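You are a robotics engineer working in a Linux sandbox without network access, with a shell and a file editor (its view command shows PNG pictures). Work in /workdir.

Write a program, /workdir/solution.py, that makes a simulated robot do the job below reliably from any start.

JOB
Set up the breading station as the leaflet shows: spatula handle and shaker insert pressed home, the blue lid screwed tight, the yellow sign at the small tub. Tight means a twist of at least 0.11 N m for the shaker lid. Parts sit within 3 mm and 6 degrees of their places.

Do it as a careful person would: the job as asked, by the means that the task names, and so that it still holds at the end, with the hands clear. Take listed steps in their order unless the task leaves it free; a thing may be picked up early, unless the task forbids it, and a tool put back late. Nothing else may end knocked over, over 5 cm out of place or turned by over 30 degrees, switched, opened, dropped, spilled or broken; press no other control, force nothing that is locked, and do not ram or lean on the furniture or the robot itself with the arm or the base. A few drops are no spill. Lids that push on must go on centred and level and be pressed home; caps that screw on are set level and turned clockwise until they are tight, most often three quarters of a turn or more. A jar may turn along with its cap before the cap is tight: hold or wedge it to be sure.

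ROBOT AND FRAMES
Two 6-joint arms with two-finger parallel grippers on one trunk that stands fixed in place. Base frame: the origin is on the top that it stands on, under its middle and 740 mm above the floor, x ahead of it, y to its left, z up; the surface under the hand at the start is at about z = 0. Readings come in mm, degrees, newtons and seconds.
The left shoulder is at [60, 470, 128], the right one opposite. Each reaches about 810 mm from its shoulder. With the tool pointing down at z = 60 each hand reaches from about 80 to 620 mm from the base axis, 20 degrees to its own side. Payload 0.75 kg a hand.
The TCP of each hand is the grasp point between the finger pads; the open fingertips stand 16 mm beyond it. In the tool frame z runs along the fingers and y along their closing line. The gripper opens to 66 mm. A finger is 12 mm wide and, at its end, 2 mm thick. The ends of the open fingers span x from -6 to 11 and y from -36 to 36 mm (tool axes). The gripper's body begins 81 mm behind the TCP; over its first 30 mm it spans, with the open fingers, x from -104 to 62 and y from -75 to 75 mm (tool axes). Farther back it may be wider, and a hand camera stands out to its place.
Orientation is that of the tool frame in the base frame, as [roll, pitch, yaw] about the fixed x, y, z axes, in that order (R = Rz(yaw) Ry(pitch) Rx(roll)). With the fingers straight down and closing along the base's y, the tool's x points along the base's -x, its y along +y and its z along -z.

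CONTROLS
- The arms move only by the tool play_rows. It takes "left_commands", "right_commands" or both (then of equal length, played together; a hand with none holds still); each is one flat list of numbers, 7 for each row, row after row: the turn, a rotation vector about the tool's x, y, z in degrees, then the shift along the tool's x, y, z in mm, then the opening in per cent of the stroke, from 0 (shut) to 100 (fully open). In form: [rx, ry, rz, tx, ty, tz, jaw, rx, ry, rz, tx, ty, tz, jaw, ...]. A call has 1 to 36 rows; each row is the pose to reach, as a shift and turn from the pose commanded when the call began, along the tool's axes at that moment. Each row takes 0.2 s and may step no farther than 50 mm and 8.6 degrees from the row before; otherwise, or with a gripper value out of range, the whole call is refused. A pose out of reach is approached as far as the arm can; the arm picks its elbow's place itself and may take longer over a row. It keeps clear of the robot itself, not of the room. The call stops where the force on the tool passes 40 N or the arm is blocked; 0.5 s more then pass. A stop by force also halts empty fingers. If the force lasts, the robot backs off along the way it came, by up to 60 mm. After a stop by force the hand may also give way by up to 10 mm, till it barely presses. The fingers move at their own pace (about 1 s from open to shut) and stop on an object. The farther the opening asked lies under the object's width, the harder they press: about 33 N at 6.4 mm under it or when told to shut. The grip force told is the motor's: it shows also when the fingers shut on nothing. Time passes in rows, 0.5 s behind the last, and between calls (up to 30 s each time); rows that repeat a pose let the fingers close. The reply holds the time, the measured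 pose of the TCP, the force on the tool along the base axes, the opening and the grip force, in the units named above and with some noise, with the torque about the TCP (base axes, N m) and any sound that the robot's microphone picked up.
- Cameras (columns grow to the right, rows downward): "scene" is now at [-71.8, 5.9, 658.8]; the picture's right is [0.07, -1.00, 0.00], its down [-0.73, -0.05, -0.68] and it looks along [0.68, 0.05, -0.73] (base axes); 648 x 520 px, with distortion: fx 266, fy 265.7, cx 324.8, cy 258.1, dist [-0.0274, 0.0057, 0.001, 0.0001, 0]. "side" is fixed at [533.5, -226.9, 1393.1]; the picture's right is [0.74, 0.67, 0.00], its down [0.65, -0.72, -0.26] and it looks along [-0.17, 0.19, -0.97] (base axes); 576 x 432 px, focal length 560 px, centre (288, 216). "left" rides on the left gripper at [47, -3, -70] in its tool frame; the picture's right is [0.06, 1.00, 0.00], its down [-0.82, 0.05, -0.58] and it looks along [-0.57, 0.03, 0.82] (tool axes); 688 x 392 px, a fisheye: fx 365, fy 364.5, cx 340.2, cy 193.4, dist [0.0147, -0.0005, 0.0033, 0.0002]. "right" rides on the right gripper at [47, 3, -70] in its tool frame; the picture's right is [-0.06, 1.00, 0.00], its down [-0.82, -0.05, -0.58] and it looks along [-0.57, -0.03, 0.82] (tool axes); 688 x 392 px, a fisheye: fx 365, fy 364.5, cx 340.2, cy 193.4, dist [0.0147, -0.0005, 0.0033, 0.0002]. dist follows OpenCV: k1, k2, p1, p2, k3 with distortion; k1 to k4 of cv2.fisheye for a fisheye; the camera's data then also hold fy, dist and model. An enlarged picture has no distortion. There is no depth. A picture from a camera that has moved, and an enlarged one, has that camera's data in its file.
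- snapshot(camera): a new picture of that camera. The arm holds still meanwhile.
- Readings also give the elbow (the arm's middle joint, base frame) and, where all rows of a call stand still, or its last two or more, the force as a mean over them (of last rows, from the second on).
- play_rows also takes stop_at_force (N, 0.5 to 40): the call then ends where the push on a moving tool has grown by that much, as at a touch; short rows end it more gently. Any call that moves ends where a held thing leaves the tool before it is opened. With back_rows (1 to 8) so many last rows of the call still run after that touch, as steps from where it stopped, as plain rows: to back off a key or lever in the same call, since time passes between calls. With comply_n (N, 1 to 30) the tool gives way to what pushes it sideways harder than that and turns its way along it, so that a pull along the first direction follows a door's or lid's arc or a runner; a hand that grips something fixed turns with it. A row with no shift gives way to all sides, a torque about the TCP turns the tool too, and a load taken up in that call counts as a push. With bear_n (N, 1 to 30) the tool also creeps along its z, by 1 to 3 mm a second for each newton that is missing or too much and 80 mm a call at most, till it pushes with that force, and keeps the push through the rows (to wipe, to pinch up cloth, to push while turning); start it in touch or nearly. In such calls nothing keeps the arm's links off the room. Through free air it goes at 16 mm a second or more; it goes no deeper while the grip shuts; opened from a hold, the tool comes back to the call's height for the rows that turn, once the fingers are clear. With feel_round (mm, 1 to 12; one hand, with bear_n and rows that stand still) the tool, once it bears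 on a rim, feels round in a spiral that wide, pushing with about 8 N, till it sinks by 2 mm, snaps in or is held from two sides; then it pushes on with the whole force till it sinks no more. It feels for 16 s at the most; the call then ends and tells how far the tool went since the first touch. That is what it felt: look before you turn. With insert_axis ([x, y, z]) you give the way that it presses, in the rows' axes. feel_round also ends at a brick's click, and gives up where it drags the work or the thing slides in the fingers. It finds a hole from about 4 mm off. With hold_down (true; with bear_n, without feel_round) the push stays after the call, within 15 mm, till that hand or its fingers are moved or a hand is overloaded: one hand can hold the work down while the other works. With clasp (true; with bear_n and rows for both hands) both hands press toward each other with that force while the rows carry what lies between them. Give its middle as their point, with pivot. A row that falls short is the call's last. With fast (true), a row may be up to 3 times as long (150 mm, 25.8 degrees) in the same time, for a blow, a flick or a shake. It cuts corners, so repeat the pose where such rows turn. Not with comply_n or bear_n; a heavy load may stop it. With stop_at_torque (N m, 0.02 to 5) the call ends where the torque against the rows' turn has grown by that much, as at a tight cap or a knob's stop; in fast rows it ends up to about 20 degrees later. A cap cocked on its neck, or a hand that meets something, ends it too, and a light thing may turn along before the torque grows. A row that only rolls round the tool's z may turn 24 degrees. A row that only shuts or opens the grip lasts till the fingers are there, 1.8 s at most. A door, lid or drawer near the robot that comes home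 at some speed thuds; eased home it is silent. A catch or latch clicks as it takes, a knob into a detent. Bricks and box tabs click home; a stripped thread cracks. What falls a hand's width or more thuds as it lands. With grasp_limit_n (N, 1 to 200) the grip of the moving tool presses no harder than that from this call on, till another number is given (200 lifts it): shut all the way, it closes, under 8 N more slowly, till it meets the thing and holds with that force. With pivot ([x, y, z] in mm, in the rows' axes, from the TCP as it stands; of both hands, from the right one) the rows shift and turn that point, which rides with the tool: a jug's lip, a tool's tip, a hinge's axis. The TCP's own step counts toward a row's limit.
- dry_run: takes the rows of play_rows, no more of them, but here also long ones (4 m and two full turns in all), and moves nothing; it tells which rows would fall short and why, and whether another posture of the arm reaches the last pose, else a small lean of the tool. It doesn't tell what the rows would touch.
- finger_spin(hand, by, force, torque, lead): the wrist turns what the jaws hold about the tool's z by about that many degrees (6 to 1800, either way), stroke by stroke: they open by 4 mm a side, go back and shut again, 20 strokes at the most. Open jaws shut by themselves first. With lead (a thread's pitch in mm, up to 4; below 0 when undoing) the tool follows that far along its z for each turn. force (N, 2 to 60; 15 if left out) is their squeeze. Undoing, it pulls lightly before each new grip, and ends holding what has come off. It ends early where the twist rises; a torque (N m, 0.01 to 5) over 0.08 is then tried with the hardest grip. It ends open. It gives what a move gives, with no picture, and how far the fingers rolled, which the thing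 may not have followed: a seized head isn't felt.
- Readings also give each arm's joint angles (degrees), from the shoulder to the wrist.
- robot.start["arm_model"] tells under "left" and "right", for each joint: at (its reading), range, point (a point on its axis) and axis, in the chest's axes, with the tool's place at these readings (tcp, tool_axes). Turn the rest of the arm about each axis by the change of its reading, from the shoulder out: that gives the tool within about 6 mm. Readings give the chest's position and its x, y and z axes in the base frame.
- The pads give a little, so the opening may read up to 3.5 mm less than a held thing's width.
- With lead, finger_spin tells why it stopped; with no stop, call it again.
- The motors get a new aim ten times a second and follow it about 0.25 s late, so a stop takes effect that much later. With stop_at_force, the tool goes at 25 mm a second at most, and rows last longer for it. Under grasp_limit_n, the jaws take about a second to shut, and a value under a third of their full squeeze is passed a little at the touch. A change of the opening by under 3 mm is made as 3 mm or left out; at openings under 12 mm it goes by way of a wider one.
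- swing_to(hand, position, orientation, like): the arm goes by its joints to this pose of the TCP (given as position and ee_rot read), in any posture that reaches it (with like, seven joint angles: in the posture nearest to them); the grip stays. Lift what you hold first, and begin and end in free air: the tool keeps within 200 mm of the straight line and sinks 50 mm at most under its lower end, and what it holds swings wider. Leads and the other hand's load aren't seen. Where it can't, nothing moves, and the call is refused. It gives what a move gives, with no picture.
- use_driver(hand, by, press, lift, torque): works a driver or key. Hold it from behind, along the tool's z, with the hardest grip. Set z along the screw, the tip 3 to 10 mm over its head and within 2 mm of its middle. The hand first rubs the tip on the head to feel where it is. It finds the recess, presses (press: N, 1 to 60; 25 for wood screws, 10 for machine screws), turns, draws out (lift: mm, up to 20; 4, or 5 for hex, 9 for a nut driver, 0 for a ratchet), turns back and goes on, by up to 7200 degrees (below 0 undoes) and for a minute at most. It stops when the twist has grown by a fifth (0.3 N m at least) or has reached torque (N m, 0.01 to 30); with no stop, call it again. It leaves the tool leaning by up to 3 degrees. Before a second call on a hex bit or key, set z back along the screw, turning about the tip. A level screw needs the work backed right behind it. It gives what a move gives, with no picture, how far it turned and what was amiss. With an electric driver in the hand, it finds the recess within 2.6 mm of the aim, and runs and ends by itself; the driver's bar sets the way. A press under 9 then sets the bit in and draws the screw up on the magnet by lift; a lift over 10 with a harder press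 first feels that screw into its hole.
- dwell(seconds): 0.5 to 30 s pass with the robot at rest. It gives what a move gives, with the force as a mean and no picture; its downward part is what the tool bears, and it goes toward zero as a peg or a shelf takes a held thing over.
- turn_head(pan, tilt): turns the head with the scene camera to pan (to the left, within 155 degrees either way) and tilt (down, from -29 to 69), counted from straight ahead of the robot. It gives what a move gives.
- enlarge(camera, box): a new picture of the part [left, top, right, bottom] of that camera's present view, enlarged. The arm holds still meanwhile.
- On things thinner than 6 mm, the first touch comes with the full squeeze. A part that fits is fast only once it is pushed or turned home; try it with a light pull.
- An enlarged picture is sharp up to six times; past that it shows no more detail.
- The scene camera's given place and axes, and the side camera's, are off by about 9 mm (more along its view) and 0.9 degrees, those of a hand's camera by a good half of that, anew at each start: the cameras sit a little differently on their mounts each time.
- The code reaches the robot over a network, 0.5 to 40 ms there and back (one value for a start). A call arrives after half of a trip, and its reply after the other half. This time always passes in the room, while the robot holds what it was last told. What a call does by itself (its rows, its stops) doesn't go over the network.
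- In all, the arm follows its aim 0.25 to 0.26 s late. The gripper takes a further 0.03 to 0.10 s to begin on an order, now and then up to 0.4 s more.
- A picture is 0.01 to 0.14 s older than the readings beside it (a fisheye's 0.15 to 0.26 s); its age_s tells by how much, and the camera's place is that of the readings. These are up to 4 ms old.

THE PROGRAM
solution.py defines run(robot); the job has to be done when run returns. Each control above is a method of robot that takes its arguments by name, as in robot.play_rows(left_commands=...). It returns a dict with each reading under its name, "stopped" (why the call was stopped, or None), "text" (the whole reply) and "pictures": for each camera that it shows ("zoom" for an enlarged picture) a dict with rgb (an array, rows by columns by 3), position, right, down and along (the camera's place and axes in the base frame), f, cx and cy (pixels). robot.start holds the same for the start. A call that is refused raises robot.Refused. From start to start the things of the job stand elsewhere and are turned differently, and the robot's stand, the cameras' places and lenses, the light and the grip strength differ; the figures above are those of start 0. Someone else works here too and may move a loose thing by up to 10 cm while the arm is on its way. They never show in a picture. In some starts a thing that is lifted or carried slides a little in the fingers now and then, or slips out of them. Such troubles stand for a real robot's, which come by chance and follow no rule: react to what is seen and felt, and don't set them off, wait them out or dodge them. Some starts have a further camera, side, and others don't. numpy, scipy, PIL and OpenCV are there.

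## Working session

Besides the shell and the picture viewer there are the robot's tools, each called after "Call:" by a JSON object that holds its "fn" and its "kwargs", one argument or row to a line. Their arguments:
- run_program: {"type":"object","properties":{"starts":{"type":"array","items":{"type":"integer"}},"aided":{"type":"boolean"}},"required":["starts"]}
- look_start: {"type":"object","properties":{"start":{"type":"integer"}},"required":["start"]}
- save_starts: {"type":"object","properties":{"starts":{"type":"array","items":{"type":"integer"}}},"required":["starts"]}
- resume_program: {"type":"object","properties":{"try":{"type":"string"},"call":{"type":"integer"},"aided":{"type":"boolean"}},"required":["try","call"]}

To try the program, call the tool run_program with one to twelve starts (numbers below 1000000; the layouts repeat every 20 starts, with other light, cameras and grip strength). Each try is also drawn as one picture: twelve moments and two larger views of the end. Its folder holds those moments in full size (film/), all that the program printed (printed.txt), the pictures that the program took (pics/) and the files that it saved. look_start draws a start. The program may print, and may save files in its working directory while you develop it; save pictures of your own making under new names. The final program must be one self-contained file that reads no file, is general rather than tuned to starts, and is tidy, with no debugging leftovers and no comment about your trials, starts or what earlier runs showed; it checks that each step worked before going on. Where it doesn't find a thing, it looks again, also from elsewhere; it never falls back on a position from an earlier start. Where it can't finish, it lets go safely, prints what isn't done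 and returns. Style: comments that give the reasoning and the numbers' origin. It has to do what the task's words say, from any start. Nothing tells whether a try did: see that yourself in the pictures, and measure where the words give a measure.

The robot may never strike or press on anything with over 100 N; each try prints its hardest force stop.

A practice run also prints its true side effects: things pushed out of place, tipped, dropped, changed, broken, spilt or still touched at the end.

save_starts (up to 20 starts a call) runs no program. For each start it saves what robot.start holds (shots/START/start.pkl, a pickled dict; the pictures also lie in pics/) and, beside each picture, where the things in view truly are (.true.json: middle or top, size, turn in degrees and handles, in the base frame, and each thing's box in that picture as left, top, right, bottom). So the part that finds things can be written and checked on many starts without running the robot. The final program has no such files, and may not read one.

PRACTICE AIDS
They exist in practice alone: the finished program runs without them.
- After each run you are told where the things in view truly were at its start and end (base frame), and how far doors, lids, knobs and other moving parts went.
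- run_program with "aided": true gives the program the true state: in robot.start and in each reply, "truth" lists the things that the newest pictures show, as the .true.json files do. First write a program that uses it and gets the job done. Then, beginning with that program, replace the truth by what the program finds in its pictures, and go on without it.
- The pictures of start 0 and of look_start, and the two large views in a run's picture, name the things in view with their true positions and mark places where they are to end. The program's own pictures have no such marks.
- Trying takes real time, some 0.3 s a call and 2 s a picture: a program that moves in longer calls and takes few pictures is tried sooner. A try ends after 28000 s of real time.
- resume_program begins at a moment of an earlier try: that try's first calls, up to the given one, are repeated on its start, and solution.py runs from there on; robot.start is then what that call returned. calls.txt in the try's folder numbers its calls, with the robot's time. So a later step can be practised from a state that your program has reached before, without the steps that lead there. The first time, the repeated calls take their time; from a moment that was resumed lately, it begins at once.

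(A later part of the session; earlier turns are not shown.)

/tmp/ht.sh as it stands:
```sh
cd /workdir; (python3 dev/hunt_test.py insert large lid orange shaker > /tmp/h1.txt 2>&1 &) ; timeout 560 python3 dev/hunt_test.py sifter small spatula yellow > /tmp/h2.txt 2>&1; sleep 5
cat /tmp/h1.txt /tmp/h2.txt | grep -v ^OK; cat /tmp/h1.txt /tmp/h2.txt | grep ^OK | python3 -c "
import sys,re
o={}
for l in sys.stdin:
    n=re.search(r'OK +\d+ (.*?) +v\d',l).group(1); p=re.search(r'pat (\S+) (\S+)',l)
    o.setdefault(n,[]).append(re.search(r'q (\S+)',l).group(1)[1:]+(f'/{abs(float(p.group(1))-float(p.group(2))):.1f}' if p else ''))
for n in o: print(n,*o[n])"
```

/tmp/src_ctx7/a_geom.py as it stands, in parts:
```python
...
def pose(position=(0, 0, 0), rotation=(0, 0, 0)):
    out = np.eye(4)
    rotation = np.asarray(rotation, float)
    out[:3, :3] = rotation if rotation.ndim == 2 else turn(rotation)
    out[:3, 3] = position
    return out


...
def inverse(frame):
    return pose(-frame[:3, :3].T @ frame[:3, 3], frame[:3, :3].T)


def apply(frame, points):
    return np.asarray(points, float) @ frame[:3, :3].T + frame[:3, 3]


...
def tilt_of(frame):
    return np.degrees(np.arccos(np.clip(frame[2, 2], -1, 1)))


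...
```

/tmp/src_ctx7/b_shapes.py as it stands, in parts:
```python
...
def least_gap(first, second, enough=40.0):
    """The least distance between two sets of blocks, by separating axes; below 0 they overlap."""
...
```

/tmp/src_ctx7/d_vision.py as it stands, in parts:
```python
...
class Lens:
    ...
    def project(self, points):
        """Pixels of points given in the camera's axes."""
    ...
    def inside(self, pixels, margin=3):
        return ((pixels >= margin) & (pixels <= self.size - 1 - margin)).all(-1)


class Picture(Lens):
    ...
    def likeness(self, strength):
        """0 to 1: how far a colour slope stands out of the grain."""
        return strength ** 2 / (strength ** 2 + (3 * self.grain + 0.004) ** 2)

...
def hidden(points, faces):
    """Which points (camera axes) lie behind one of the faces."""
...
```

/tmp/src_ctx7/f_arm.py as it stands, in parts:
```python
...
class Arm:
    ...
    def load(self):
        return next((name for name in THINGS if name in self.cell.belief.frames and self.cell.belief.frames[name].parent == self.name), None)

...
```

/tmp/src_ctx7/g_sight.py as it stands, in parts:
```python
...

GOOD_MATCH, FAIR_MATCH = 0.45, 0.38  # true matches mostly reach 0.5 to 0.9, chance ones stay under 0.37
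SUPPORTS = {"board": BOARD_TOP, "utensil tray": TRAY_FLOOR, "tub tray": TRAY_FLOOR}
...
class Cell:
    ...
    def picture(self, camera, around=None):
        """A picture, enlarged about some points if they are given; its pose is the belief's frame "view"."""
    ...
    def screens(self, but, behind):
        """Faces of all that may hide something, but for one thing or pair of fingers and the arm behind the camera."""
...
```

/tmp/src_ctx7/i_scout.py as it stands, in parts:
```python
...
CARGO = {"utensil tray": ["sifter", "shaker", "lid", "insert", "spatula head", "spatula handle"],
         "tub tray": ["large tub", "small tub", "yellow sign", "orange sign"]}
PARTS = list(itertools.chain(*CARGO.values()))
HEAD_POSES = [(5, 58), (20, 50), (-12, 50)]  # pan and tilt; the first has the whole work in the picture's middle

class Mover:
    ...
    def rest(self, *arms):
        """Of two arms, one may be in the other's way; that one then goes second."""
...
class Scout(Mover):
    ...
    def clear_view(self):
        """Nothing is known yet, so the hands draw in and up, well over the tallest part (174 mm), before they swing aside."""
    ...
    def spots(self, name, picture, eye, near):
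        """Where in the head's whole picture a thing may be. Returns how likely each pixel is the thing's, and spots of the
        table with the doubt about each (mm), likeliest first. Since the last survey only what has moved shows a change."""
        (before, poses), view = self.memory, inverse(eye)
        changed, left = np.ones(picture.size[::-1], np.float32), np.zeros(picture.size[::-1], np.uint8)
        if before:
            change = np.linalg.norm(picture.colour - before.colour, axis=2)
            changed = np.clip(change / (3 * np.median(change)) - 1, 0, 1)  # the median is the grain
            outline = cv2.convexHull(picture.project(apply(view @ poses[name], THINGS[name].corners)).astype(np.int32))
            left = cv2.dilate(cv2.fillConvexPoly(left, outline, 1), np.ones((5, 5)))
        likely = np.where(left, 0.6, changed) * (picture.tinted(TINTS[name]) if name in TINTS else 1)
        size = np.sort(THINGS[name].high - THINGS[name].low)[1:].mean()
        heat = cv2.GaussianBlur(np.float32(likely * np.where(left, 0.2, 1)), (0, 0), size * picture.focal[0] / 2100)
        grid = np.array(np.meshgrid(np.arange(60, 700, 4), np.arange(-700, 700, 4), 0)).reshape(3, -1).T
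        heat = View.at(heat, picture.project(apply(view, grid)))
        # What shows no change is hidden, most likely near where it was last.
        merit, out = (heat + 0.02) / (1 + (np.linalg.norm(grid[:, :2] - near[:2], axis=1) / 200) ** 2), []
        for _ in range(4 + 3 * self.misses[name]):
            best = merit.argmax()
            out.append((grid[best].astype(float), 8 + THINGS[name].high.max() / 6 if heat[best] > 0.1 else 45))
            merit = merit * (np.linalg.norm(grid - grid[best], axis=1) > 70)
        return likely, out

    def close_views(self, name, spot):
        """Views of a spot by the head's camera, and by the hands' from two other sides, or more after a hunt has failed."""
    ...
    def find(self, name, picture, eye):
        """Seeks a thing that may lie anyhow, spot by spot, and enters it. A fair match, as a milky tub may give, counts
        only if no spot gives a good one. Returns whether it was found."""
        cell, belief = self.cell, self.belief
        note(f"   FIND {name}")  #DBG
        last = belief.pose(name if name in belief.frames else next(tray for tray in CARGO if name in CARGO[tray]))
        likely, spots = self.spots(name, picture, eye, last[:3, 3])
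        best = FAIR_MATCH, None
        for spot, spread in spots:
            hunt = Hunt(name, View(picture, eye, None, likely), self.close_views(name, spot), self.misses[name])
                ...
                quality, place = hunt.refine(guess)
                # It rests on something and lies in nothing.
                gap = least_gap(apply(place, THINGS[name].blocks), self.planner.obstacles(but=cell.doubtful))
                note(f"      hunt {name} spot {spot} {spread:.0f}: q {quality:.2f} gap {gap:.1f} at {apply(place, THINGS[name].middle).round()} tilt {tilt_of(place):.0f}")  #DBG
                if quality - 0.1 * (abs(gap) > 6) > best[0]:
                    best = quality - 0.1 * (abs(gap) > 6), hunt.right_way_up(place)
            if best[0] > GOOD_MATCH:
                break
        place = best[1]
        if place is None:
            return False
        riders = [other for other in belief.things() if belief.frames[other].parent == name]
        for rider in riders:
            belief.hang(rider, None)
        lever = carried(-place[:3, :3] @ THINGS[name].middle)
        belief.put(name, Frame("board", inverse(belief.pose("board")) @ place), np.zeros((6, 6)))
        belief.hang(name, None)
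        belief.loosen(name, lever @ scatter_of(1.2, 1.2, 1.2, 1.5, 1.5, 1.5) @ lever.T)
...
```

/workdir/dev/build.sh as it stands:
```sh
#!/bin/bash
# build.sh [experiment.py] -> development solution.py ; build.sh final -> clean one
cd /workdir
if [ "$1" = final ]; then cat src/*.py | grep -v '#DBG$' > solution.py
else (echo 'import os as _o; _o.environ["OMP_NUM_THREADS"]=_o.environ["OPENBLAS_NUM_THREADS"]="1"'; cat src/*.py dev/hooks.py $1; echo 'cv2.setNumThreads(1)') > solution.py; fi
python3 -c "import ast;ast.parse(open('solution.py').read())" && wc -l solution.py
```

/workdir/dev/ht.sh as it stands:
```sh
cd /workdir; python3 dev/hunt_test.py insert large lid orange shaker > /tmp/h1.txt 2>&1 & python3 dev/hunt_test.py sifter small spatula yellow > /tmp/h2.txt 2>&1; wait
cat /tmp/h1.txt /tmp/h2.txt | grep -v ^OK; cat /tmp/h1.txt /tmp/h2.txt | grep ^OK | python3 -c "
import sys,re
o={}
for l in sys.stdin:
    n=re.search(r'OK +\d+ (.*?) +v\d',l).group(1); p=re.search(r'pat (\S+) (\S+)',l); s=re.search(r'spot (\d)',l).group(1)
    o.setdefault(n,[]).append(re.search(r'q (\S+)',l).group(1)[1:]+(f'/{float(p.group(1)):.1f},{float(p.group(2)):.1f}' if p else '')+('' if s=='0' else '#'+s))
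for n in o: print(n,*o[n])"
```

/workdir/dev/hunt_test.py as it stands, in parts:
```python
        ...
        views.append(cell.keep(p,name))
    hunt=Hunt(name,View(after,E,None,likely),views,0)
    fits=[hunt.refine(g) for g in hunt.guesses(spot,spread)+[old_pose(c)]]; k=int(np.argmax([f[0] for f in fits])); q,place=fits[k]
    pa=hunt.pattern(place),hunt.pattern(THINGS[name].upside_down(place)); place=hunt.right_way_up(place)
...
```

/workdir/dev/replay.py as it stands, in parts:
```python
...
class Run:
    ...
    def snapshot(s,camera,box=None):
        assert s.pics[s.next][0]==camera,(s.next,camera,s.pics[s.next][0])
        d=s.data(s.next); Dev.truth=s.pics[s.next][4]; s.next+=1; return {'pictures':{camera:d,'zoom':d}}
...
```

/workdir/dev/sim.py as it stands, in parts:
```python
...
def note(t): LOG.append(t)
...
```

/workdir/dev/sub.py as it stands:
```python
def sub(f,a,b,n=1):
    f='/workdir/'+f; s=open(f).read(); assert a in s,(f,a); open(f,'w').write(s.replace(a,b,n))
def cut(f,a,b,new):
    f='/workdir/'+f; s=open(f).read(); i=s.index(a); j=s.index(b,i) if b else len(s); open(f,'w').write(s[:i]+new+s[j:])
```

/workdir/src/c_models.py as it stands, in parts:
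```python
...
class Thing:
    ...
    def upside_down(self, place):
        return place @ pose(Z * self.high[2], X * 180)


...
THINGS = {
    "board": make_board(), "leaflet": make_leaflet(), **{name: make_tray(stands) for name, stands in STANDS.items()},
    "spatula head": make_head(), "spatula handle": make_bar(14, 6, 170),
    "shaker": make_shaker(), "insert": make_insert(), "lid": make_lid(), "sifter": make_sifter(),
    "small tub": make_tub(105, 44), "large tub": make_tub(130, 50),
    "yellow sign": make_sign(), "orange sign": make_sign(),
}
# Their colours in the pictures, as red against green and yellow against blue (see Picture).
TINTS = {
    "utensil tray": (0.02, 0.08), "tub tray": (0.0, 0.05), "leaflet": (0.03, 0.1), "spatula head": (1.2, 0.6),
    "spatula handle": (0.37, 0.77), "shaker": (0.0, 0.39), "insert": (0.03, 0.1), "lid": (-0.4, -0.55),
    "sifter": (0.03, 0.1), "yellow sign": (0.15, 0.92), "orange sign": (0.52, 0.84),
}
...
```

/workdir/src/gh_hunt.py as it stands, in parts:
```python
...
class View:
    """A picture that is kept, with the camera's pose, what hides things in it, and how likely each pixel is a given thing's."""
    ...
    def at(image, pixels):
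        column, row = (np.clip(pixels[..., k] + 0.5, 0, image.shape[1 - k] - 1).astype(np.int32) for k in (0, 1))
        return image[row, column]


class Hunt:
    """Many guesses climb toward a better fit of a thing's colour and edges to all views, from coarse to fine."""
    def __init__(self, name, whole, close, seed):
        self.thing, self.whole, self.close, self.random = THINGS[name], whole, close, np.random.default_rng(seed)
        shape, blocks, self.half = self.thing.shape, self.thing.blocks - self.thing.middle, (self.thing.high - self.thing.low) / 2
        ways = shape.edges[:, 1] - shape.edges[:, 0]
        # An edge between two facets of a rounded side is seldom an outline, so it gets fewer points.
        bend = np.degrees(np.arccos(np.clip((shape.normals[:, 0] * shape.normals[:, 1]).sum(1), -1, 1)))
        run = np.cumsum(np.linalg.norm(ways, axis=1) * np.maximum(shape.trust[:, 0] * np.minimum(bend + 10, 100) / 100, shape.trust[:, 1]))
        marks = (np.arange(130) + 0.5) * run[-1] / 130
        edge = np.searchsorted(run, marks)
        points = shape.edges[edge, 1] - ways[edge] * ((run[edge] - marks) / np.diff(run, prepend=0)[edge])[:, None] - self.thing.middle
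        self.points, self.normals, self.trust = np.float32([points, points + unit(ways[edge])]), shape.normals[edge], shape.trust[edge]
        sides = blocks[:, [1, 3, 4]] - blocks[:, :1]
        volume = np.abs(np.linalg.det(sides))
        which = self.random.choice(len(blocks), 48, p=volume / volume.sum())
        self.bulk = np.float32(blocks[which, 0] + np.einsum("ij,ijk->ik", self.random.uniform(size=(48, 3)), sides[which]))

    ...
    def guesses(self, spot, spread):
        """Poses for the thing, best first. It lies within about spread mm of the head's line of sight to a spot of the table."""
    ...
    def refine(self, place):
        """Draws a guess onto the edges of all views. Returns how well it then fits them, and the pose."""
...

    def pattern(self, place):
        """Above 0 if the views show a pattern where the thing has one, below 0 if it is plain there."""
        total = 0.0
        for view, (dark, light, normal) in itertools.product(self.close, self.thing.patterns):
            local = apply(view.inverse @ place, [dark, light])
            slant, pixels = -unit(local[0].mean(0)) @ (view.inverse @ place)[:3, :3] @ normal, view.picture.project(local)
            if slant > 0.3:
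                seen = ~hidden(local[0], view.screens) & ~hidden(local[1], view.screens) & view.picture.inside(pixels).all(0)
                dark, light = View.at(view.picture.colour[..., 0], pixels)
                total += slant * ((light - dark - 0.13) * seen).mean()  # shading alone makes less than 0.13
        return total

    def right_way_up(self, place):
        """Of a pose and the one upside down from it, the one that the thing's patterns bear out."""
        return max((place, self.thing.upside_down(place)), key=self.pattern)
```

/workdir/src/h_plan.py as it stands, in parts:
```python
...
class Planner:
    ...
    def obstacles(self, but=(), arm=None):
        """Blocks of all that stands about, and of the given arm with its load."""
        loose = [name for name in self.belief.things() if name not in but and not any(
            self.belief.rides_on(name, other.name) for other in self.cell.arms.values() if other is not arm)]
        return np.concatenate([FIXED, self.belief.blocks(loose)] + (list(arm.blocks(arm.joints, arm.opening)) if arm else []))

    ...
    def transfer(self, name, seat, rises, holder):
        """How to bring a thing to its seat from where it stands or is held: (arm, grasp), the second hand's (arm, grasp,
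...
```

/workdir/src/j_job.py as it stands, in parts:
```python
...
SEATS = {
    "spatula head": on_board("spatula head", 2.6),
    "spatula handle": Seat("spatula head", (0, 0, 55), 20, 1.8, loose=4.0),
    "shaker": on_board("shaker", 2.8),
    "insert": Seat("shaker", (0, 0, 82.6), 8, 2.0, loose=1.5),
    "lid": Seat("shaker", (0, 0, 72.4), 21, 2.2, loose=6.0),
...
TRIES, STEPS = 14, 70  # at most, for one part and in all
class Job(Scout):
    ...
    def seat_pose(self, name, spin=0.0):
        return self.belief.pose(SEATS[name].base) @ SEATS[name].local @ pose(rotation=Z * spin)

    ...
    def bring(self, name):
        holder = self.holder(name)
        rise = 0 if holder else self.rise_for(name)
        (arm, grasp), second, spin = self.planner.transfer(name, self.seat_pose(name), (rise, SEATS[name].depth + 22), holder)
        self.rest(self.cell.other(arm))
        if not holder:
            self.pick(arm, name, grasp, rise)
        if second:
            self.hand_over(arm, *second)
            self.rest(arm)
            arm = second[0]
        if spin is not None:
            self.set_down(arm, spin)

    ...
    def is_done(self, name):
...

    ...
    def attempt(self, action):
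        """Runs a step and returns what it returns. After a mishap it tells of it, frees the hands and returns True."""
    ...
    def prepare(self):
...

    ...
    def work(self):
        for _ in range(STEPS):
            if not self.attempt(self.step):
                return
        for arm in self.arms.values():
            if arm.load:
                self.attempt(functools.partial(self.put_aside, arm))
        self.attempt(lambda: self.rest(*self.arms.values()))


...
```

```bash
cd /workdir && sleep 30; cat > /tmp/an.py <<'EOF'
import pickle,collections,numpy as np
o=sum((pickle.load(open(f'/tmp/false{h}.pkl','rb')) for h in (0,1)),[])
g=collections.defaultdict(list)
for r in o: g[(r[0],r[1])].append(r)
T=collections.defaultdict(list);F=collections.defaultdict(list)
for k,rs in g.items():
    t=[r for r in rs if r[3]<5]; f=[r for r in rs if r[3]>25]
    if t: r=max(t,key=lambda r:r[6]); T[k[1]].append(r)
    if f: r=max(f,key=lambda r:r[6]); F[k[1]].append(r)
fm=lambda r:f"{r[6]:.2f}/c{r[8]:.1f}/w{r[10]:.1f}".replace('0.','.')+(f"/v{r[9]:.1f}".replace('0.','.') if r[9]<.5 else '')+(f"/g{r[7]:.0f}" if abs(r[7])>6 else '')
for n in T:
    print(n); print('  T',*[fm(r)+('' if r[2] else '*') for r in sorted(T[n],key=lambda r:r[6])[:9]]); print('  F',*[fm(r) for r in sorted(F[n],key=lambda r:-r[6])[:7]], len(F[n]))
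EOF
python3 /tmp/an.py
```

```text
insert
  T .81/c.6/w.2* .81/c.8/w.6 .82/c.8/w.7 .85/c.6/w.4 .90/c.7/w.9 .92/c.8/w.9
  F .49/c.8/w.1/g-10 .47/c.8/w.4/g-7 .46/c.9/w.8/g-7 .46/c.8/w.9/g-15 .44/c.8/w.2/v.3/g-19 .42/c.8/w.0/v.3/g-13 .32/c.8/w.7/g-10 19
lid
  T .53/c.8/w.0/v.0* .59/c.8/w.0* .74/c.5/w.4 .78/c.7/w.7 .80/c.8/w.7 .80/c.8/w.0* .87/c.6/w.7 .88/c.7/w.3 .89/c.7/w.7
  F .55/c.0/w.0/g-25 .52/c.0/w.0 .51/c.0/w.0/g-20 .47/c.0/w.0/g40 .44/c.8/w.0/g19 .44/c.0/w.0 .43/c.0/w.0/g-15 11
large tub
  T .49/c.2/w.9 .50/c.2/w.8/g-8 .53/c.2/w.8 .54/c.2/w1.0 .63/c.2/w1.0 .64/c.2/w.9 .69/c.2/w.9
  F .42/c.2/w.3 .41/c.2/w.4/g-18 .37/c.2/w.3/g32 .36/c.2/w.0 .32/c.2/w.3/g-7 .30/c.2/w.4/g-8 .29/c.2/w.9/g38 17
shaker
  T .54/c.6/w.6 .56/c.5/w.4* .56/c.6/w.4 .58/c.5/w.5 .62/c.5/w.3 .63/c.5/w.3 .63/c.6/w.5 .63/c.6/w.5 .64/c.6/w.5*
  F .41/c.2/w.0/g13 .21/c.2/w.0/g-20 .20/c.1/w.0 3
orange sign
  T .70/c.5/w.7 .79/c.6/w.5 .80/c.6/w.3 .81/c.7/w.4* .82/c.5/w.8 .85/c.2/w.5 .86/c.4/w.8 .87/c.6/w.5
  F .72/c.3/w.0/v.2/g-9 .67/c.0/w.0 .65/c.1/w.0/g40 .62/c.3/w.0 .61/c.0/w.0/g-6 .60/c.0/w.0/g10 .58/c.0/w.0 16
sifter
  T .62/c.9/w.5* .64/c.9/w.6 .67/c.8/w.6* .70/c.7/w.4 .71/c.8/w.5 .72/c.5/w.3 .76/c.9/w.6 .78/c.5/w.3
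  F .47/c.2/w.0/g40 .42/c.1/w.0/g40 .40/c.8/w.2/v.3/g-8 .37/c.7/w.0/v.0/g-7 .36/c.8/w.4/g-13 .36/c.8/w.5/g-8 .34/c.9/w.5/g-10 18
spatula head
  T .60/c.8/w.5/g-6 .66/c.6/w.7 .69/c.4/w.0 .70/c.5/w.0* .70/c.8/w.1* .70/c.7/w.8 .71/c.8/w.5* .73/c.5/w.7 .73/c.7/w.1*
  F .57/c.0/w.0 .54/c.1/w.0/g14 .53/c.0/w.0 .51/c.0/w.0/g-11 .44/c.0/w.0/g40 .44/c.0/w.0/g13 .40/c.0/w.0/g10 12
spatula handle
  T .78/c.8/w.4 .80/c.8/w.4 .81/c.9/w.4* .82/c.9/w.8 .82/c.8/w.1* .83/c.9/w.6 .85/c.7/w.4 .85/c.8/w.4 .86/c.9/w.0*
  F .68/c.0/w.0/g-7 .63/c.7/w.0/v.3/g-8 .60/c.6/w.1 .50/c.7/w.1 .49/c.1/w.0 .48/c.2/w.0/g-7 .37/c.4/w.0/g-10 10
small tub
  T .57/c.2/w.9 .60/c.2/w1.0 .62/c.2/w1.0 .63/c.2/w1.0 .64/c.2/w1.0 .66/c.2/w.8 .71/c.2/w.9/g-10 .72/c.2/w.6/v.4* .78/c.2/w.6
  F .51/c.2/w.2/g-13 .42/c.2/w.1 .42/c.2/w.6 .41/c.2/w1.0 .40/c.2/w.6/g12 .38/c.2/w.8 .37/c.2/w.9/g-10 19
yellow sign
  T .81/c.5/w.2* .81/c.5/w.8 .83/c.6/w.5 .83/c.6/w.4 .87/c.4/w.5 .87/c.7/w.7 .87/c.6/w.5 .89/c.5/w.6
  F .61/c.2/w.0/g38 .61/c.0/w.0 .59/c.0/w.0 .57/c.0/w.0 .53/c.0/w.0/g21 .53/c.0/w.0/g23 .52/c.0/w.0/g-17 9
```

```bash
cd /workdir && cat > /tmp/p4.py <<'EOF'
exec(open('/workdir/dev/sub.py').read())
f='src/gh_hunt.py'
sub(f,'''        self.thing, self.whole, self.close, self.random = THINGS[name], whole, close, np.random.default_rng(seed)
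''','''        self.name, self.thing, self.whole, self.close, self.random = name, THINGS[name], whole, close, np.random.default_rng(seed)
''')
sub(f,'''    def pattern(self, place):''','''    def likeness(self, place, views):
        """How likely the pixels that the thing would cover in some views are the thing's, up to 0.6."""
        values = []
        for view in views:
            local = apply(view.inverse @ place, self.bulk + self.thing.middle)
            pixels = view.picture.project(local)
            values += list(view.at(view.likely, pixels)[~hidden(local, view.screens) & view.picture.inside(pixels)])
        return min(np.mean(values), 0.6) if values else 0.3

    def judge(self, guess):
        """Merit and pose for a guess. Edges alone fit by chance, as on the holders' rims; colour and change then don't."""
        quality, place = self.refine(guess)
        colour = self.likeness(place, self.close) if self.name in TINTS else 0.5
        return quality + 0.3 * colour + 0.25 * self.likeness(place, [self.whole]), place

    def pattern(self, place):''')
f='src/g_sight.py'
sub(f,'GOOD_MATCH, FAIR_MATCH = 0.45, 0.38  #','GOOD_MATCH = 0.45  #')
f='src/i_scout.py'
sub(f,'''HEAD_POSES =''','''SURE_FIND, FAIR_FIND = 0.84, 0.76  # true finds nearly all have a merit over 0.8, chance ones under 0.72
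HEAD_POSES =''')
sub(f,'''        for _ in range(4 + 3 * self.misses[name]):
            best = merit.argmax()
''','''        for rank in range(4 + 3 * self.misses[name]):
            # What was only knocked a little shows hardly any change either, so its last place comes second.
            beside = np.linalg.norm(grid[:, :2] - near[:2], axis=1) < 20
            best = (merit * beside if rank == 1 and merit[beside].any() else merit).argmax()
''')
cut(f,'''        """Seeks a thing that may lie anyhow, spot by spot''','''        place = best[1]
''','''        """Seeks a thing that may lie anyhow, spot by spot, and enters it. A fair find, as a milky tub may give, counts
        only if no spot gives a sure one. Returns whether it was found."""
        cell, belief = self.cell, self.belief
        note(f"   FIND {name}")  #DBG
        self.rest(*self.arms.values())
        last = belief.pose(name if name in belief.frames else next(tray for tray in CARGO if name in CARGO[tray]))
        likely, spots = self.spots(name, picture, eye, last[:3, 3])
        whole, best = View(picture, eye, apply(inverse(eye), cell.screens(name, None)), likely), (FAIR_FIND - 0.04 * self.misses[name], None)
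        for spot, spread in spots:
            hunt = Hunt(name, whole, self.close_views(name, spot), self.misses[name])
            for guess in hunt.guesses(spot, spread) + [place for place in (last, self.memory[1].get(name)) if place is not None]:
                merit, place = hunt.judge(guess)
                # It rests on something and lies in nothing.
                gap = least_gap(apply(place, THINGS[name].blocks), self.planner.obstacles(but=cell.doubtful))
                note(f"      hunt {name} spot {spot} {spread:.0f}: q {merit:.2f} gap {gap:.1f} at {apply(place, THINGS[name].middle).round()} tilt {tilt_of(place):.0f} pat {hunt.pattern(place):.2f} {hunt.pattern(THINGS[name].upside_down(place)):.2f}")  #DBG
                if merit - 0.1 * (abs(gap) > 7) > best[0]:
                    best = merit - 0.1 * (abs(gap) > 7), hunt.right_way_up(place)
            if best[0] > SURE_FIND:
                break
''')
f='dev/hunt_test.py'
sub(f,"View(after,E,None,likely),views,0)\n    fits=[hunt.refine(g)","View(after,E,apply(inverse(E)@inverse(views[0].inverse),views[0].screens),likely),views,0)\n    fits=[hunt.judge(g)")
EOF
python3 /tmp/p4.py; grep -n FAIR_MATCH src/*; time dev/ht.sh
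```

```text
bash: dev/ht.sh: Permission denied

real	0m0.001s
user	0m0.001s
sys	0m0.000s
```

```bash
cd /workdir && time bash dev/ht.sh
```

```text
BAD 12 insert          v2 spot 1/18/45 q 0.44 k0 off [ -65 -134   -2] tilt 143/27 pat 0.00 -0.12 7s
insert .25/1.7,0.0 .15/1.2,0.0 .14/1.4,0.0 .12/1.7,0.0 .22/2.1,0.0
large tub .93 .94 .83 .79 .80#2 .70 .99
lid .97/0.0,-0.4 .23/0.0,-0.2 .21/0.0,-0.1 .13/0.0,-0.2 .14/0.0,-0.2 .18/0.0,-0.3 .11/1.3,0.0 .22/0.0,-0.2
orange sign .04/0.0,-0.1 .08/0.1,-0.1 .17/0.1,0.0 .04/0.1,-0.3 .99/0.1,-0.2 .14/0.1,-0.3 .13/0.1,-0.3
shaker .94 .97 .83 .85 .87 .85 .85 .94
sifter .09#1 .93 .98 .01 .03 .97#1
small tub .93 .96 .94 .90 .93 .86 .01#1 .08
spatula handle .08 .13 .05 .15 .05 .12 .16
spatula head .99 .08 .07 .04 .81#2 .08 .05
yellow sign .18/0.1,-0.0 .21/0.1,-0.1 .09/0.1,-0.1 .08/0.1,-0.0 .15/0.1,-0.1 .12/0.1,-0.1 .19/0.1,-0.1
real	3m45.980s
user	7m4.669s
sys	0m14.425s
```

```bash
cd /workdir && cat > exp/e8.py <<'EOF'
def experiment(robot):
    job = Job(robot); job.clear_view(); job.prepare(); job.attempt(job.step)
    f = job.belief.frames['spatula handle']; f.local = THINGS['spatula handle'].upside_down(f.local)
    for _ in range(5):
        job.attempt(job.step)
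        if job.is_done('spatula handle'): break
    print(job.seated, job.fast); robot.snapshot(camera='scene')
EOF
dev/build.sh exp/e8.py
```

```text
2711 solution.py
```

Call:
{"fn": "run_program", "kwargs": {
  "starts": [0],
  "aided": true
}}

```text
start 0: the program ran to its end; ended at 407 s after 249 calls; force stops 0; side effects: none; picture: runs/022_start0/film.png
truly, at the start (base frame, mm): breading board middle [373.0, 67.0, 27.0], turned -90.0 degrees; small breading tub middle [269.0, 415.0, 26.0], turned -77.0 degrees; mayo sign middle [287.0, 296.0, 25.0], turned -77.0 degrees; large breading tub middle [432.0, 443.0, 29.0], turned -77.0 degrees; crumbs sign middle [365.0, 314.0, 25.0], turned -77.0 degrees; crumb sifter middle [439.0, -214.0, 33.0], turned -75.0 degrees; spatula head middle [364.0, -344.0, 42.0], turned -75.0 degrees; herb shaker middle [317.0, -225.0, 50.0], turned -75.0 degrees; spatula handle middle [484.0, -321.0, 89.0], turned -75.0 degrees; shaker insert middle [238.0, -251.0, 10.0], turned -75.0 degrees; shaker lid middle [269.0, -346.0, 17.0], turned -75.0 degrees; utensil tray middle [368.0, -279.0, 22.0], turned -75.0 degrees; breading station leaflet middle [623.0, 67.0, 133.0], turned -90.0 degrees; tub tray middle [367.0, 392.0, 7.0], turned -77.0 degrees
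truly, at the end (base frame, mm): breading board middle [373.0, 67.0, 27.0], turned -90.0 degrees; small breading tub middle [269.0, 415.0, 26.0], turned -77.0 degrees; mayo sign middle [287.0, 296.0, 25.0], turned -77.0 degrees; large breading tub middle [432.0, 443.0, 29.0], turned -77.0 degrees; crumbs sign middle [365.0, 314.0, 25.0], turned -77.0 degrees; crumb sifter middle [439.0, -214.0, 33.0], turned -76.0 degrees; spatula head middle [455.0, 153.0, 50.0], turned -90.0 degrees; herb shaker middle [317.0, -225.0, 50.0], turned -76.0 degrees; spatula handle middle [450.0, 153.0, 152.0], turned -91.0 degrees; shaker insert middle [238.0, -251.0, 10.0], turned -76.0 degrees; shaker lid middle [269.0, -346.0, 17.0], turned -75.0 degrees; breading station leaflet middle [623.0, 67.0, 133.0], turned -90.0 degrees; utensil tray middle [368.0, -279.0, 22.0], turned -75.0 degrees; tub tray middle [367.0, 392.0, 7.0], turned -77.0 degrees
the spatula handle did not go in
the spatula handle did not go in
{'spatula head', 'spatula handle', 'board'} {'spatula handle'}
cpu 46 pictures 87
```

```bash
cd /workdir && cat dev/lg.sh; grep -n "CHECKPOINT\|TROUBLE" runs/022_start0/log.txt; W=170 dev/lg.sh 022_start0 150 410 | grep -v "nudge\|picture\|settle\|: q \|route" | cut -c1-170 | head -110
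```

```text
#!/bin/bash
# lg.sh run [from-regex] [to-regex] : compact log
f=/workdir/runs/$1/log.txt
awk -v a="${2:-.}" -v b="${3:-NEVERMATCH}" '$0~a{p=1} p{print} p&&$0~b&&n++>=0{exit}' $f | sed -E 's/^ *([0-9]+)\.[0-9] +[0-9.]+ +/\1 /; s/  +/ /g; s/\[ /[/g; s/ \]/]/g; s/ \| stopped in row.*//; s/stopped in row [0-9]+ \((left|right) hand\)//; s/; the commanded pose is now the measured one//; s/the (left|right) tool went since the first touch/went/; s/.insert_axis.: \[[^]]*\],? ?//; s/play_rows //' | cut -c1-${W:-230}
169:  56.5  14.8 === CHECKPOINT before spatula head 0 call 46
273: 120.1  23.2 === CHECKPOINT lined up spatula head call 88
350: 144.8  26.2 === CHECKPOINT before spatula handle 0 call 111
436: 187.9  33.7 === CHECKPOINT lined up spatula handle call 141
457: 231.6  33.8 TROUBLE the spatula handle did not go in
458: 231.6  33.8 === CHECKPOINT trouble 150 call 150
461: 232.9  33.9 === CHECKPOINT before spatula handle 1 call 151
510: 251.6  36.5 === CHECKPOINT lined up spatula handle call 167
531: 295.0  36.7 TROUBLE the spatula handle did not go in
532: 295.0  36.7 === CHECKPOINT trouble 176 call 176
535: 296.4  36.8 === CHECKPOINT before spatula handle 2 call 177
698: 368.4  44.7 === CHECKPOINT lined up spatula handle call 233
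231 #150 r 3 F[2.8, 2.7, -5.9] T[-0.01, -0.04, 0.18] w4.8 
231 lag [0.4 0.3 -6.5 -0.5 0.3 0.1]
231 TROUBLE the spatula handle did not go in
231 === CHECKPOINT trouble 150 call 150
232 #151 l 4 F[-0.9, -0.6, -6.7] T[-0.05, -0.15, 0.06] w66.0 
232 lag [0. -1.5 0.8 0.1 0. 0.2]
232 === CHECKPOINT before spatula handle 1 call 151
234 tracked board [0.1 0.1 0.]
234 plan spatula handle: odd False 1 picks 51 places, direct 3.7
239 #154 l 23 F[0.8, -1.5, -5.2] T[0.03, -0.11, -0.13] w66.0 
239 lag [1.1 2.3 -0.8 -0.5 -0.3 -0.2]
240 #155 r 1 F[13.3, 13.7, -4.9] T[0.06, -0.05, 0.06] w4.8 
240 lag [0.4 -0.7 1.9 0.2 -0.2 -0.2]
246 #156 l 24 F[1.5, 0.8, 5.3] T[0.01, 0.17, -0.06] w66.0 
246 lag [-0.7 1.4 -1.6 0.3 0. -0.2]
247 spatula head: not in view
247 board: not in view
247 STATE spatula handle vs spatula head sd [0.28 0.3 0.36 0.25 0.2 1.22]; slid [-2.4 -0.5 5. 0.4 -2.6 0.1]; truth-est [-1.7 0.2 0.7] yaw 0 tilt 177/4 age 0
249 #162 r 4 F[-1.4, -2.3, 3.3] T[0.11, -0.01, 0.09] w4.8 
249 lag [-0.2 -0.8 -0.8 -0.4 0.1 -0.1]
250 #163 r 3 F[-13.0, -14.5, 1.9] T[0.02, -0.07, -0.12] w4.8 
251 spatula head: not in view
251 board: not in view
251 STATE spatula handle vs spatula head sd [0.24 0.2 0.38 0.21 0.19 1.1]; slid [-2. -0.2 4.9 0.3 -2.5 0.3]; truth-est [-1.2 0.1 0.6] yaw 0 tilt 177/2 age 0
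251 off spatula handle: [-0.4 0.1 23.4 -0.6 0.3 0.1]
251 === CHECKPOINT lined up spatula handle call 167
253 #168 r 1 F[4.5, 4.8, 4.9] T[-0.08, 0.07, -0.14] w4.8 
253 lag [-0.2 0.7 1.4 0.4 0.4 0.2]
253 off spatula handle: [-0.6 1.1 19.8 0.4 0.4 0.2]
254 #169 r 2 F[-2.3, -2.1, 7.1] T[-0.03, 0.1, -0.16] w4.8 
254 lag [0.4 0.2 6.1 0.8 0.4 -0.]
254 off spatula handle: [-0. 1. 19.7 0.8 0.4 -0.]
271 #170 r 5 {'bear_n': 6, 'feel_round': 2.5} F[-8.3, -7.4, 9.8] T[0.27, -0.16, -0.21] w4.8 went: [-1.6, -1.8, -2.3]
272 #171 r 8 {'stop_at_force': 0.5} F[1.8, 1.1, 0.6] T[-0.05, -0.05, -0.17] w4.8 : the force on the tool changed by as much as was asked; the commanded pose now lies on t
272 off spatula handle: [-1.1 1.2 17.9 2.8 -0.1 0.3]
273 #172 r 2 F[-1.0, -1.1, -3.0] T[0.11, -0.06, 0.04] w4.8 
273 lag [-0.2 0.4 5.2 0.5 -0.3 0.2]
273 off spatula handle: [0.1 0.9 18.2 0.5 -0.3 0.2]
292 #173 r 5 {'bear_n': 6, 'feel_round': 2.5} F[6.4, 7.5, 7.1] T[0.21, 0.05, 0.15] w4.8 went: [0.5, -3.3, -2.8]
292 #174 r 8 {'stop_at_force': 0.5} F[3.4, 3.8, 0.3] T[-0.09, -0.05, -0.06] w4.8 : the force on the tool changed by as much as was asked; the commanded pose now lies on t
292 off spatula handle: [2.5 1.1 16.6 4.4 -1.3 -1.9]
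293 #175 r 2 F[-11.3, -13.3, 5.7] T[0.13, -0.09, 0.06] w4.8 
293 lag [0.6 0.4 5.3 0.7 -0.2 -0.1]
293 off spatula handle: [0.8 1.1 16.9 0.7 -0.2 -0.1]
295 #176 r 3 F[0.0, -0.7, -6.1] T[0.08, -0.07, 0.16] w4.8 
295 lag [1.2 0.6 -6. -0.5 0. -0.1]
295 TROUBLE the spatula handle did not go in
295 === CHECKPOINT trouble 176 call 176
296 #177 l 4 F[-0.3, -1.3, -6.6] T[-0.02, -0.15, 0.06] w66.0 
296 lag [0.1 -0.8 0.4 -0. 0.2 0.5]
296 === CHECKPOINT before spatula handle 2 call 177
297 tracked board [0. 0. 0.1]
297 plan spatula handle: odd False 1 picks 51 places, direct 5.1
297 plan spatula handle: handover 3.5 after 1
303 #180 l 23 F[1.3, -1.2, -4.7] T[0.05, -0.13, -0.08] w66.0 
303 lag [1.7 1.2 -1.4 0.2 -0.4 -0.5]
305 #181 r 9 F[9.8, 11.1, -6.5] T[-0.08, 0.15, -0.14] w4.8 
305 lag [-2.6 -0.1 1.1 -0.2 0.2 0.1]
313 #185 l 23 F[0.8, -0.3, 4.4] T[0.09, 0.03, 0.11] w66.0 
313 lag [1.4 0.9 2. -0.5 0.1 0.1]
314 STATE spatula handle vs left sd [0.44 0.47 0.72 0.37 0.2 1.22]; truth-est [-0.4 1.4 -0.4] yaw 0 tilt 178/2 age 0
316 #189 l 2 F[0.8, -0.5, 4.2] T[0.07, 0.11, -0.1] w28.0 
318 #190 l 5 F[1.8, -1.0, 5.4] T[0.15, 0.01, 0.11] w28.0 
318 lag [-0.5 -1.5 1.6 -0.2 0.2 0.1]
319 #191 l 2 F[2.0, -3.3, 3.7] T[0.09, 0.11, 0.08] w28.0 
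320 #192 l 2 F[-4.1, 4.7, -0.8] T[-0.23, -0.25, 0.15] w4.8 
320 gripped spatula handle: 4.8
321 #193 r 2 F[8.7, 8.2, -3.4] T[-0.08, 0.08, 0.14] w27.8 
323 #194 r 4 F[10.6, 9.3, -6.1] T[-0.11, 0.12, -0.21] w27.8 
323 lag [1.1 -0.6 -1.2 0.3 -0.1 0.]
328 #195 r 24 F[9.0, -2.4, 2.5] T[0.03, -0.21, 0.03] w65.8 
328 lag [2.3 -0.2 0.6 0.4 -0. 0.1]
332 #196 r 14 F[3.1, -3.1, 5.6] T[-0.03, -0.11, 0.11] w65.8 
332 lag [-1.9 -0.3 1.3 -0.2 0. 0.2]
334 #197 l 7 F[-13.2, 7.4, -4.5] T[0.06, -0.12, 0.11] w4.8 
334 lag [0.1 2. 1.5 0.1 -0.3 0.5]
339 #198 r 22 F[-13.7, -4.8, -4.3] T[-0.14, 0.09, -0.09] w65.8 
339 lag [-0.5 1.6 -1.8 -0.2 0.1 -0.2]
340 #199 r 3 F[-13.9, -8.7, -1.7] T[-0.13, 0.1, 0.0] w65.8 
340 lag [0.4 -0.7 0.6 0.1 -0.1 -0.2]
341 STATE spatula handle vs spatula head sd [0.26 0.24 0.5 0.2 0.19 1.28]; slid [0.5 0.2 -0.7 -0.4 0. -0.4]; truth-est [-0.7 1. -0.2] yaw -1 tilt 177/3 age 0
344 #205 l 3 F[0.6, -2.2, 4.8] T[0.13, 0.1, 0.05] w4.8 
344 lag [0.4 -1.8 -0.7 0.1 0.1 -0.6]
345 #206 l 4 F[13.6, -10.1, 3.6] T[0.14, 0.08, 0.05] w4.8 
346 #207 l 2 F[12.4, -9.3, 3.4] T[0.01, 0.16, -0.02] w4.8 
347 #208 l 2 F[-3.6, 0.1, -5.6] T[-0.09, -0.07, 0.0] w4.8 
348 #209 l 4 F[-3.5, 0.8, 0.7] T[0.12, 0.09, -0.02] w4.8 
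350 #210 l 4 F[1.5, -0.5, 5.6] T[0.09, 0.06, -0.12] w4.8 
351 #211 l 5 F[1.4, -2.1, -2.1] T[0.1, 0.09, -0.05] w4.8 
352 STATE spatula handle vs spatula head sd [0.23 0.17 0.31 0.18 0.18 1.04]; slid [0.6 0.5 0.2 -0.6 0.1 -0.4]; truth-est [-0.8 0.5 0.3] yaw -1 tilt 177/3 age 0
352 off spatula handle: [2.5 -0.8 23.7 -0.4 -0.3 -0.2]
352 off spatula handle: [2.5 -0.8 23.7 -0.4 -0.3 -0.2]
354 #216 l 3 F[13.9, -8.6, 4.3] T[0.14, 0.0, -0.06] w4.8 
355 #217 l 3 F[3.8, -1.7, -3.9] T[0.04, 0.14, -0.12] w4.8 
357 #218 l 4 F[-12.2, 8.3, -5.2] T[0.03, -0.15, -0.03] w4.8 
358 #219 l 4 F[-2.6, 1.3, -5.6] T[0.01, -0.14, 0.14] w4.8 
359 STATE spatula handle vs spatula head sd [0.22 0.16 0.31 0.16 0.17 0.93]; slid [0.4 0.8 0.5 -0.7 0.1 -0.3]; truth-est [-1.4 0.9 -0.2] yaw -0 tilt 177/3 age 0
359 off spatula handle: [1.1 0. 25.2 -0.3 -0.4 -0.5]
359 off spatula handle: [1.1 0. 25.2 -0.3 -0.4 -0.5]
361 #224 l 3 F[9.8, -6.8, 2.7] T[-0.07, 0.01, -0.07] w4.8 
362 #225 l 2 F[12.4, -8.0, 2.9] T[0.12, 0.08, 0.04] w4.8 
363 #226 l 3 F[-2.5, 1.8, -5.8] T[0.03, -0.17, 0.13] w4.8 
365 #227 l 4 F[-7.6, 5.8, -1.9] T[0.04, 0.19, 0.03] w4.8 
366 #228 l 3 F[7.2, -3.3, 0.1] T[-0.11, -0.01, 0.03] w4.8 
367 #229 l 3 F[-11.9, 8.8, -4.4] T[0.02, 0.11, 0.01] w4.8 
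368 STATE spatula handle vs spatula head sd [0.22 0.15 0.3 0.15 0.17 0.86]; slid [0.6 0.8 0.8 -0.7 0.1 -0.4]; truth-est [-0.8 1. 0.2] yaw -0 tilt 177/3 age 0
368 off spatula handle: [0.5 0.2 23.8 -0.1 -0.4 -0.6]
368 === CHECKPOINT lined up spatula handle call 233
370 #234 l 1 F[3.3, -0.8, 7.5] T[0.15, 0.03, -0.1] w4.8 
370 lag [0.7 -0.4 1.7 -0.2 -0.2 0.3]
```

```bash
cd /workdir && cat > /tmp/p5.py <<'EOF'
exec(open('/workdir/dev/sub.py').read())
f='src/gh_hunt.py'
sub(f,'''        """Of a pose and the one upside down from it, the one that the thing's patterns bear out."""
        return max((place, self.thing.upside_down(place)), key=self.pattern)
''','''        """Of a pose and the one upside down from it, the one that the thing's patterns bear out, or else the more upright."""
        if not self.thing.patterns and self.name != REVERSIBLE:
            return place
        return max((place, self.thing.upside_down(place)), key=lambda way: self.pattern(way) + 0.001 * way[2, 2])
''')
f='src/c_models.py'
sub(f,'''# Their colours''','''REVERSIBLE = "spatula handle"  # its ends are alike, and either snaps in
# Their colours''')
f='src/j_job.py'
sub(f,'''        (arm, grasp), second, spin = self.planner.transfer(name, self.seat_pose(name), (rise, SEATS[name].depth + 22), holder)
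''','''        plan = functools.partial(self.planner.transfer, name, self.seat_pose(name), (rise, SEATS[name].depth + 22), holder)
        try:
            (arm, grasp), second, spin = plan()
        except Trouble:
            if name != REVERSIBLE or holder:
                raise
            self.belief.frames[name].local = THINGS[name].upside_down(self.belief.frames[name].local)
            (arm, grasp), second, spin = plan()
''')
sub(f,'''        for _ in range(STEPS):
            if not self.attempt(self.step):
                return
''','''        for _ in range(STEPS):
            if self.attempt(self.step) == FINISHED:
                return
''') if 0 else None
EOF
python3 /tmp/p5.py; dev/build.sh; python3 dev/sim.py 0 13 2>&1 | tail -4 | cut -c1-200
```

```text
2714 solution.py
0 23s rows 1814 a head inf/3.7 handle 5.1/4.3 shaker 0.3 insert 3.8 lid 1.7 ll tub 0.0 ge tub 0.0! sifter 0.7 w sign 0.0 e sign 0.5 []
13 14s rows 1677 a head 1.6 handle 2.2 shaker 0.2 insert 3.0 lid 1.9 ll tub 0.1 ge tub 0.2 sifter 0.1 w sign 0.0 e sign 1.8 []
```

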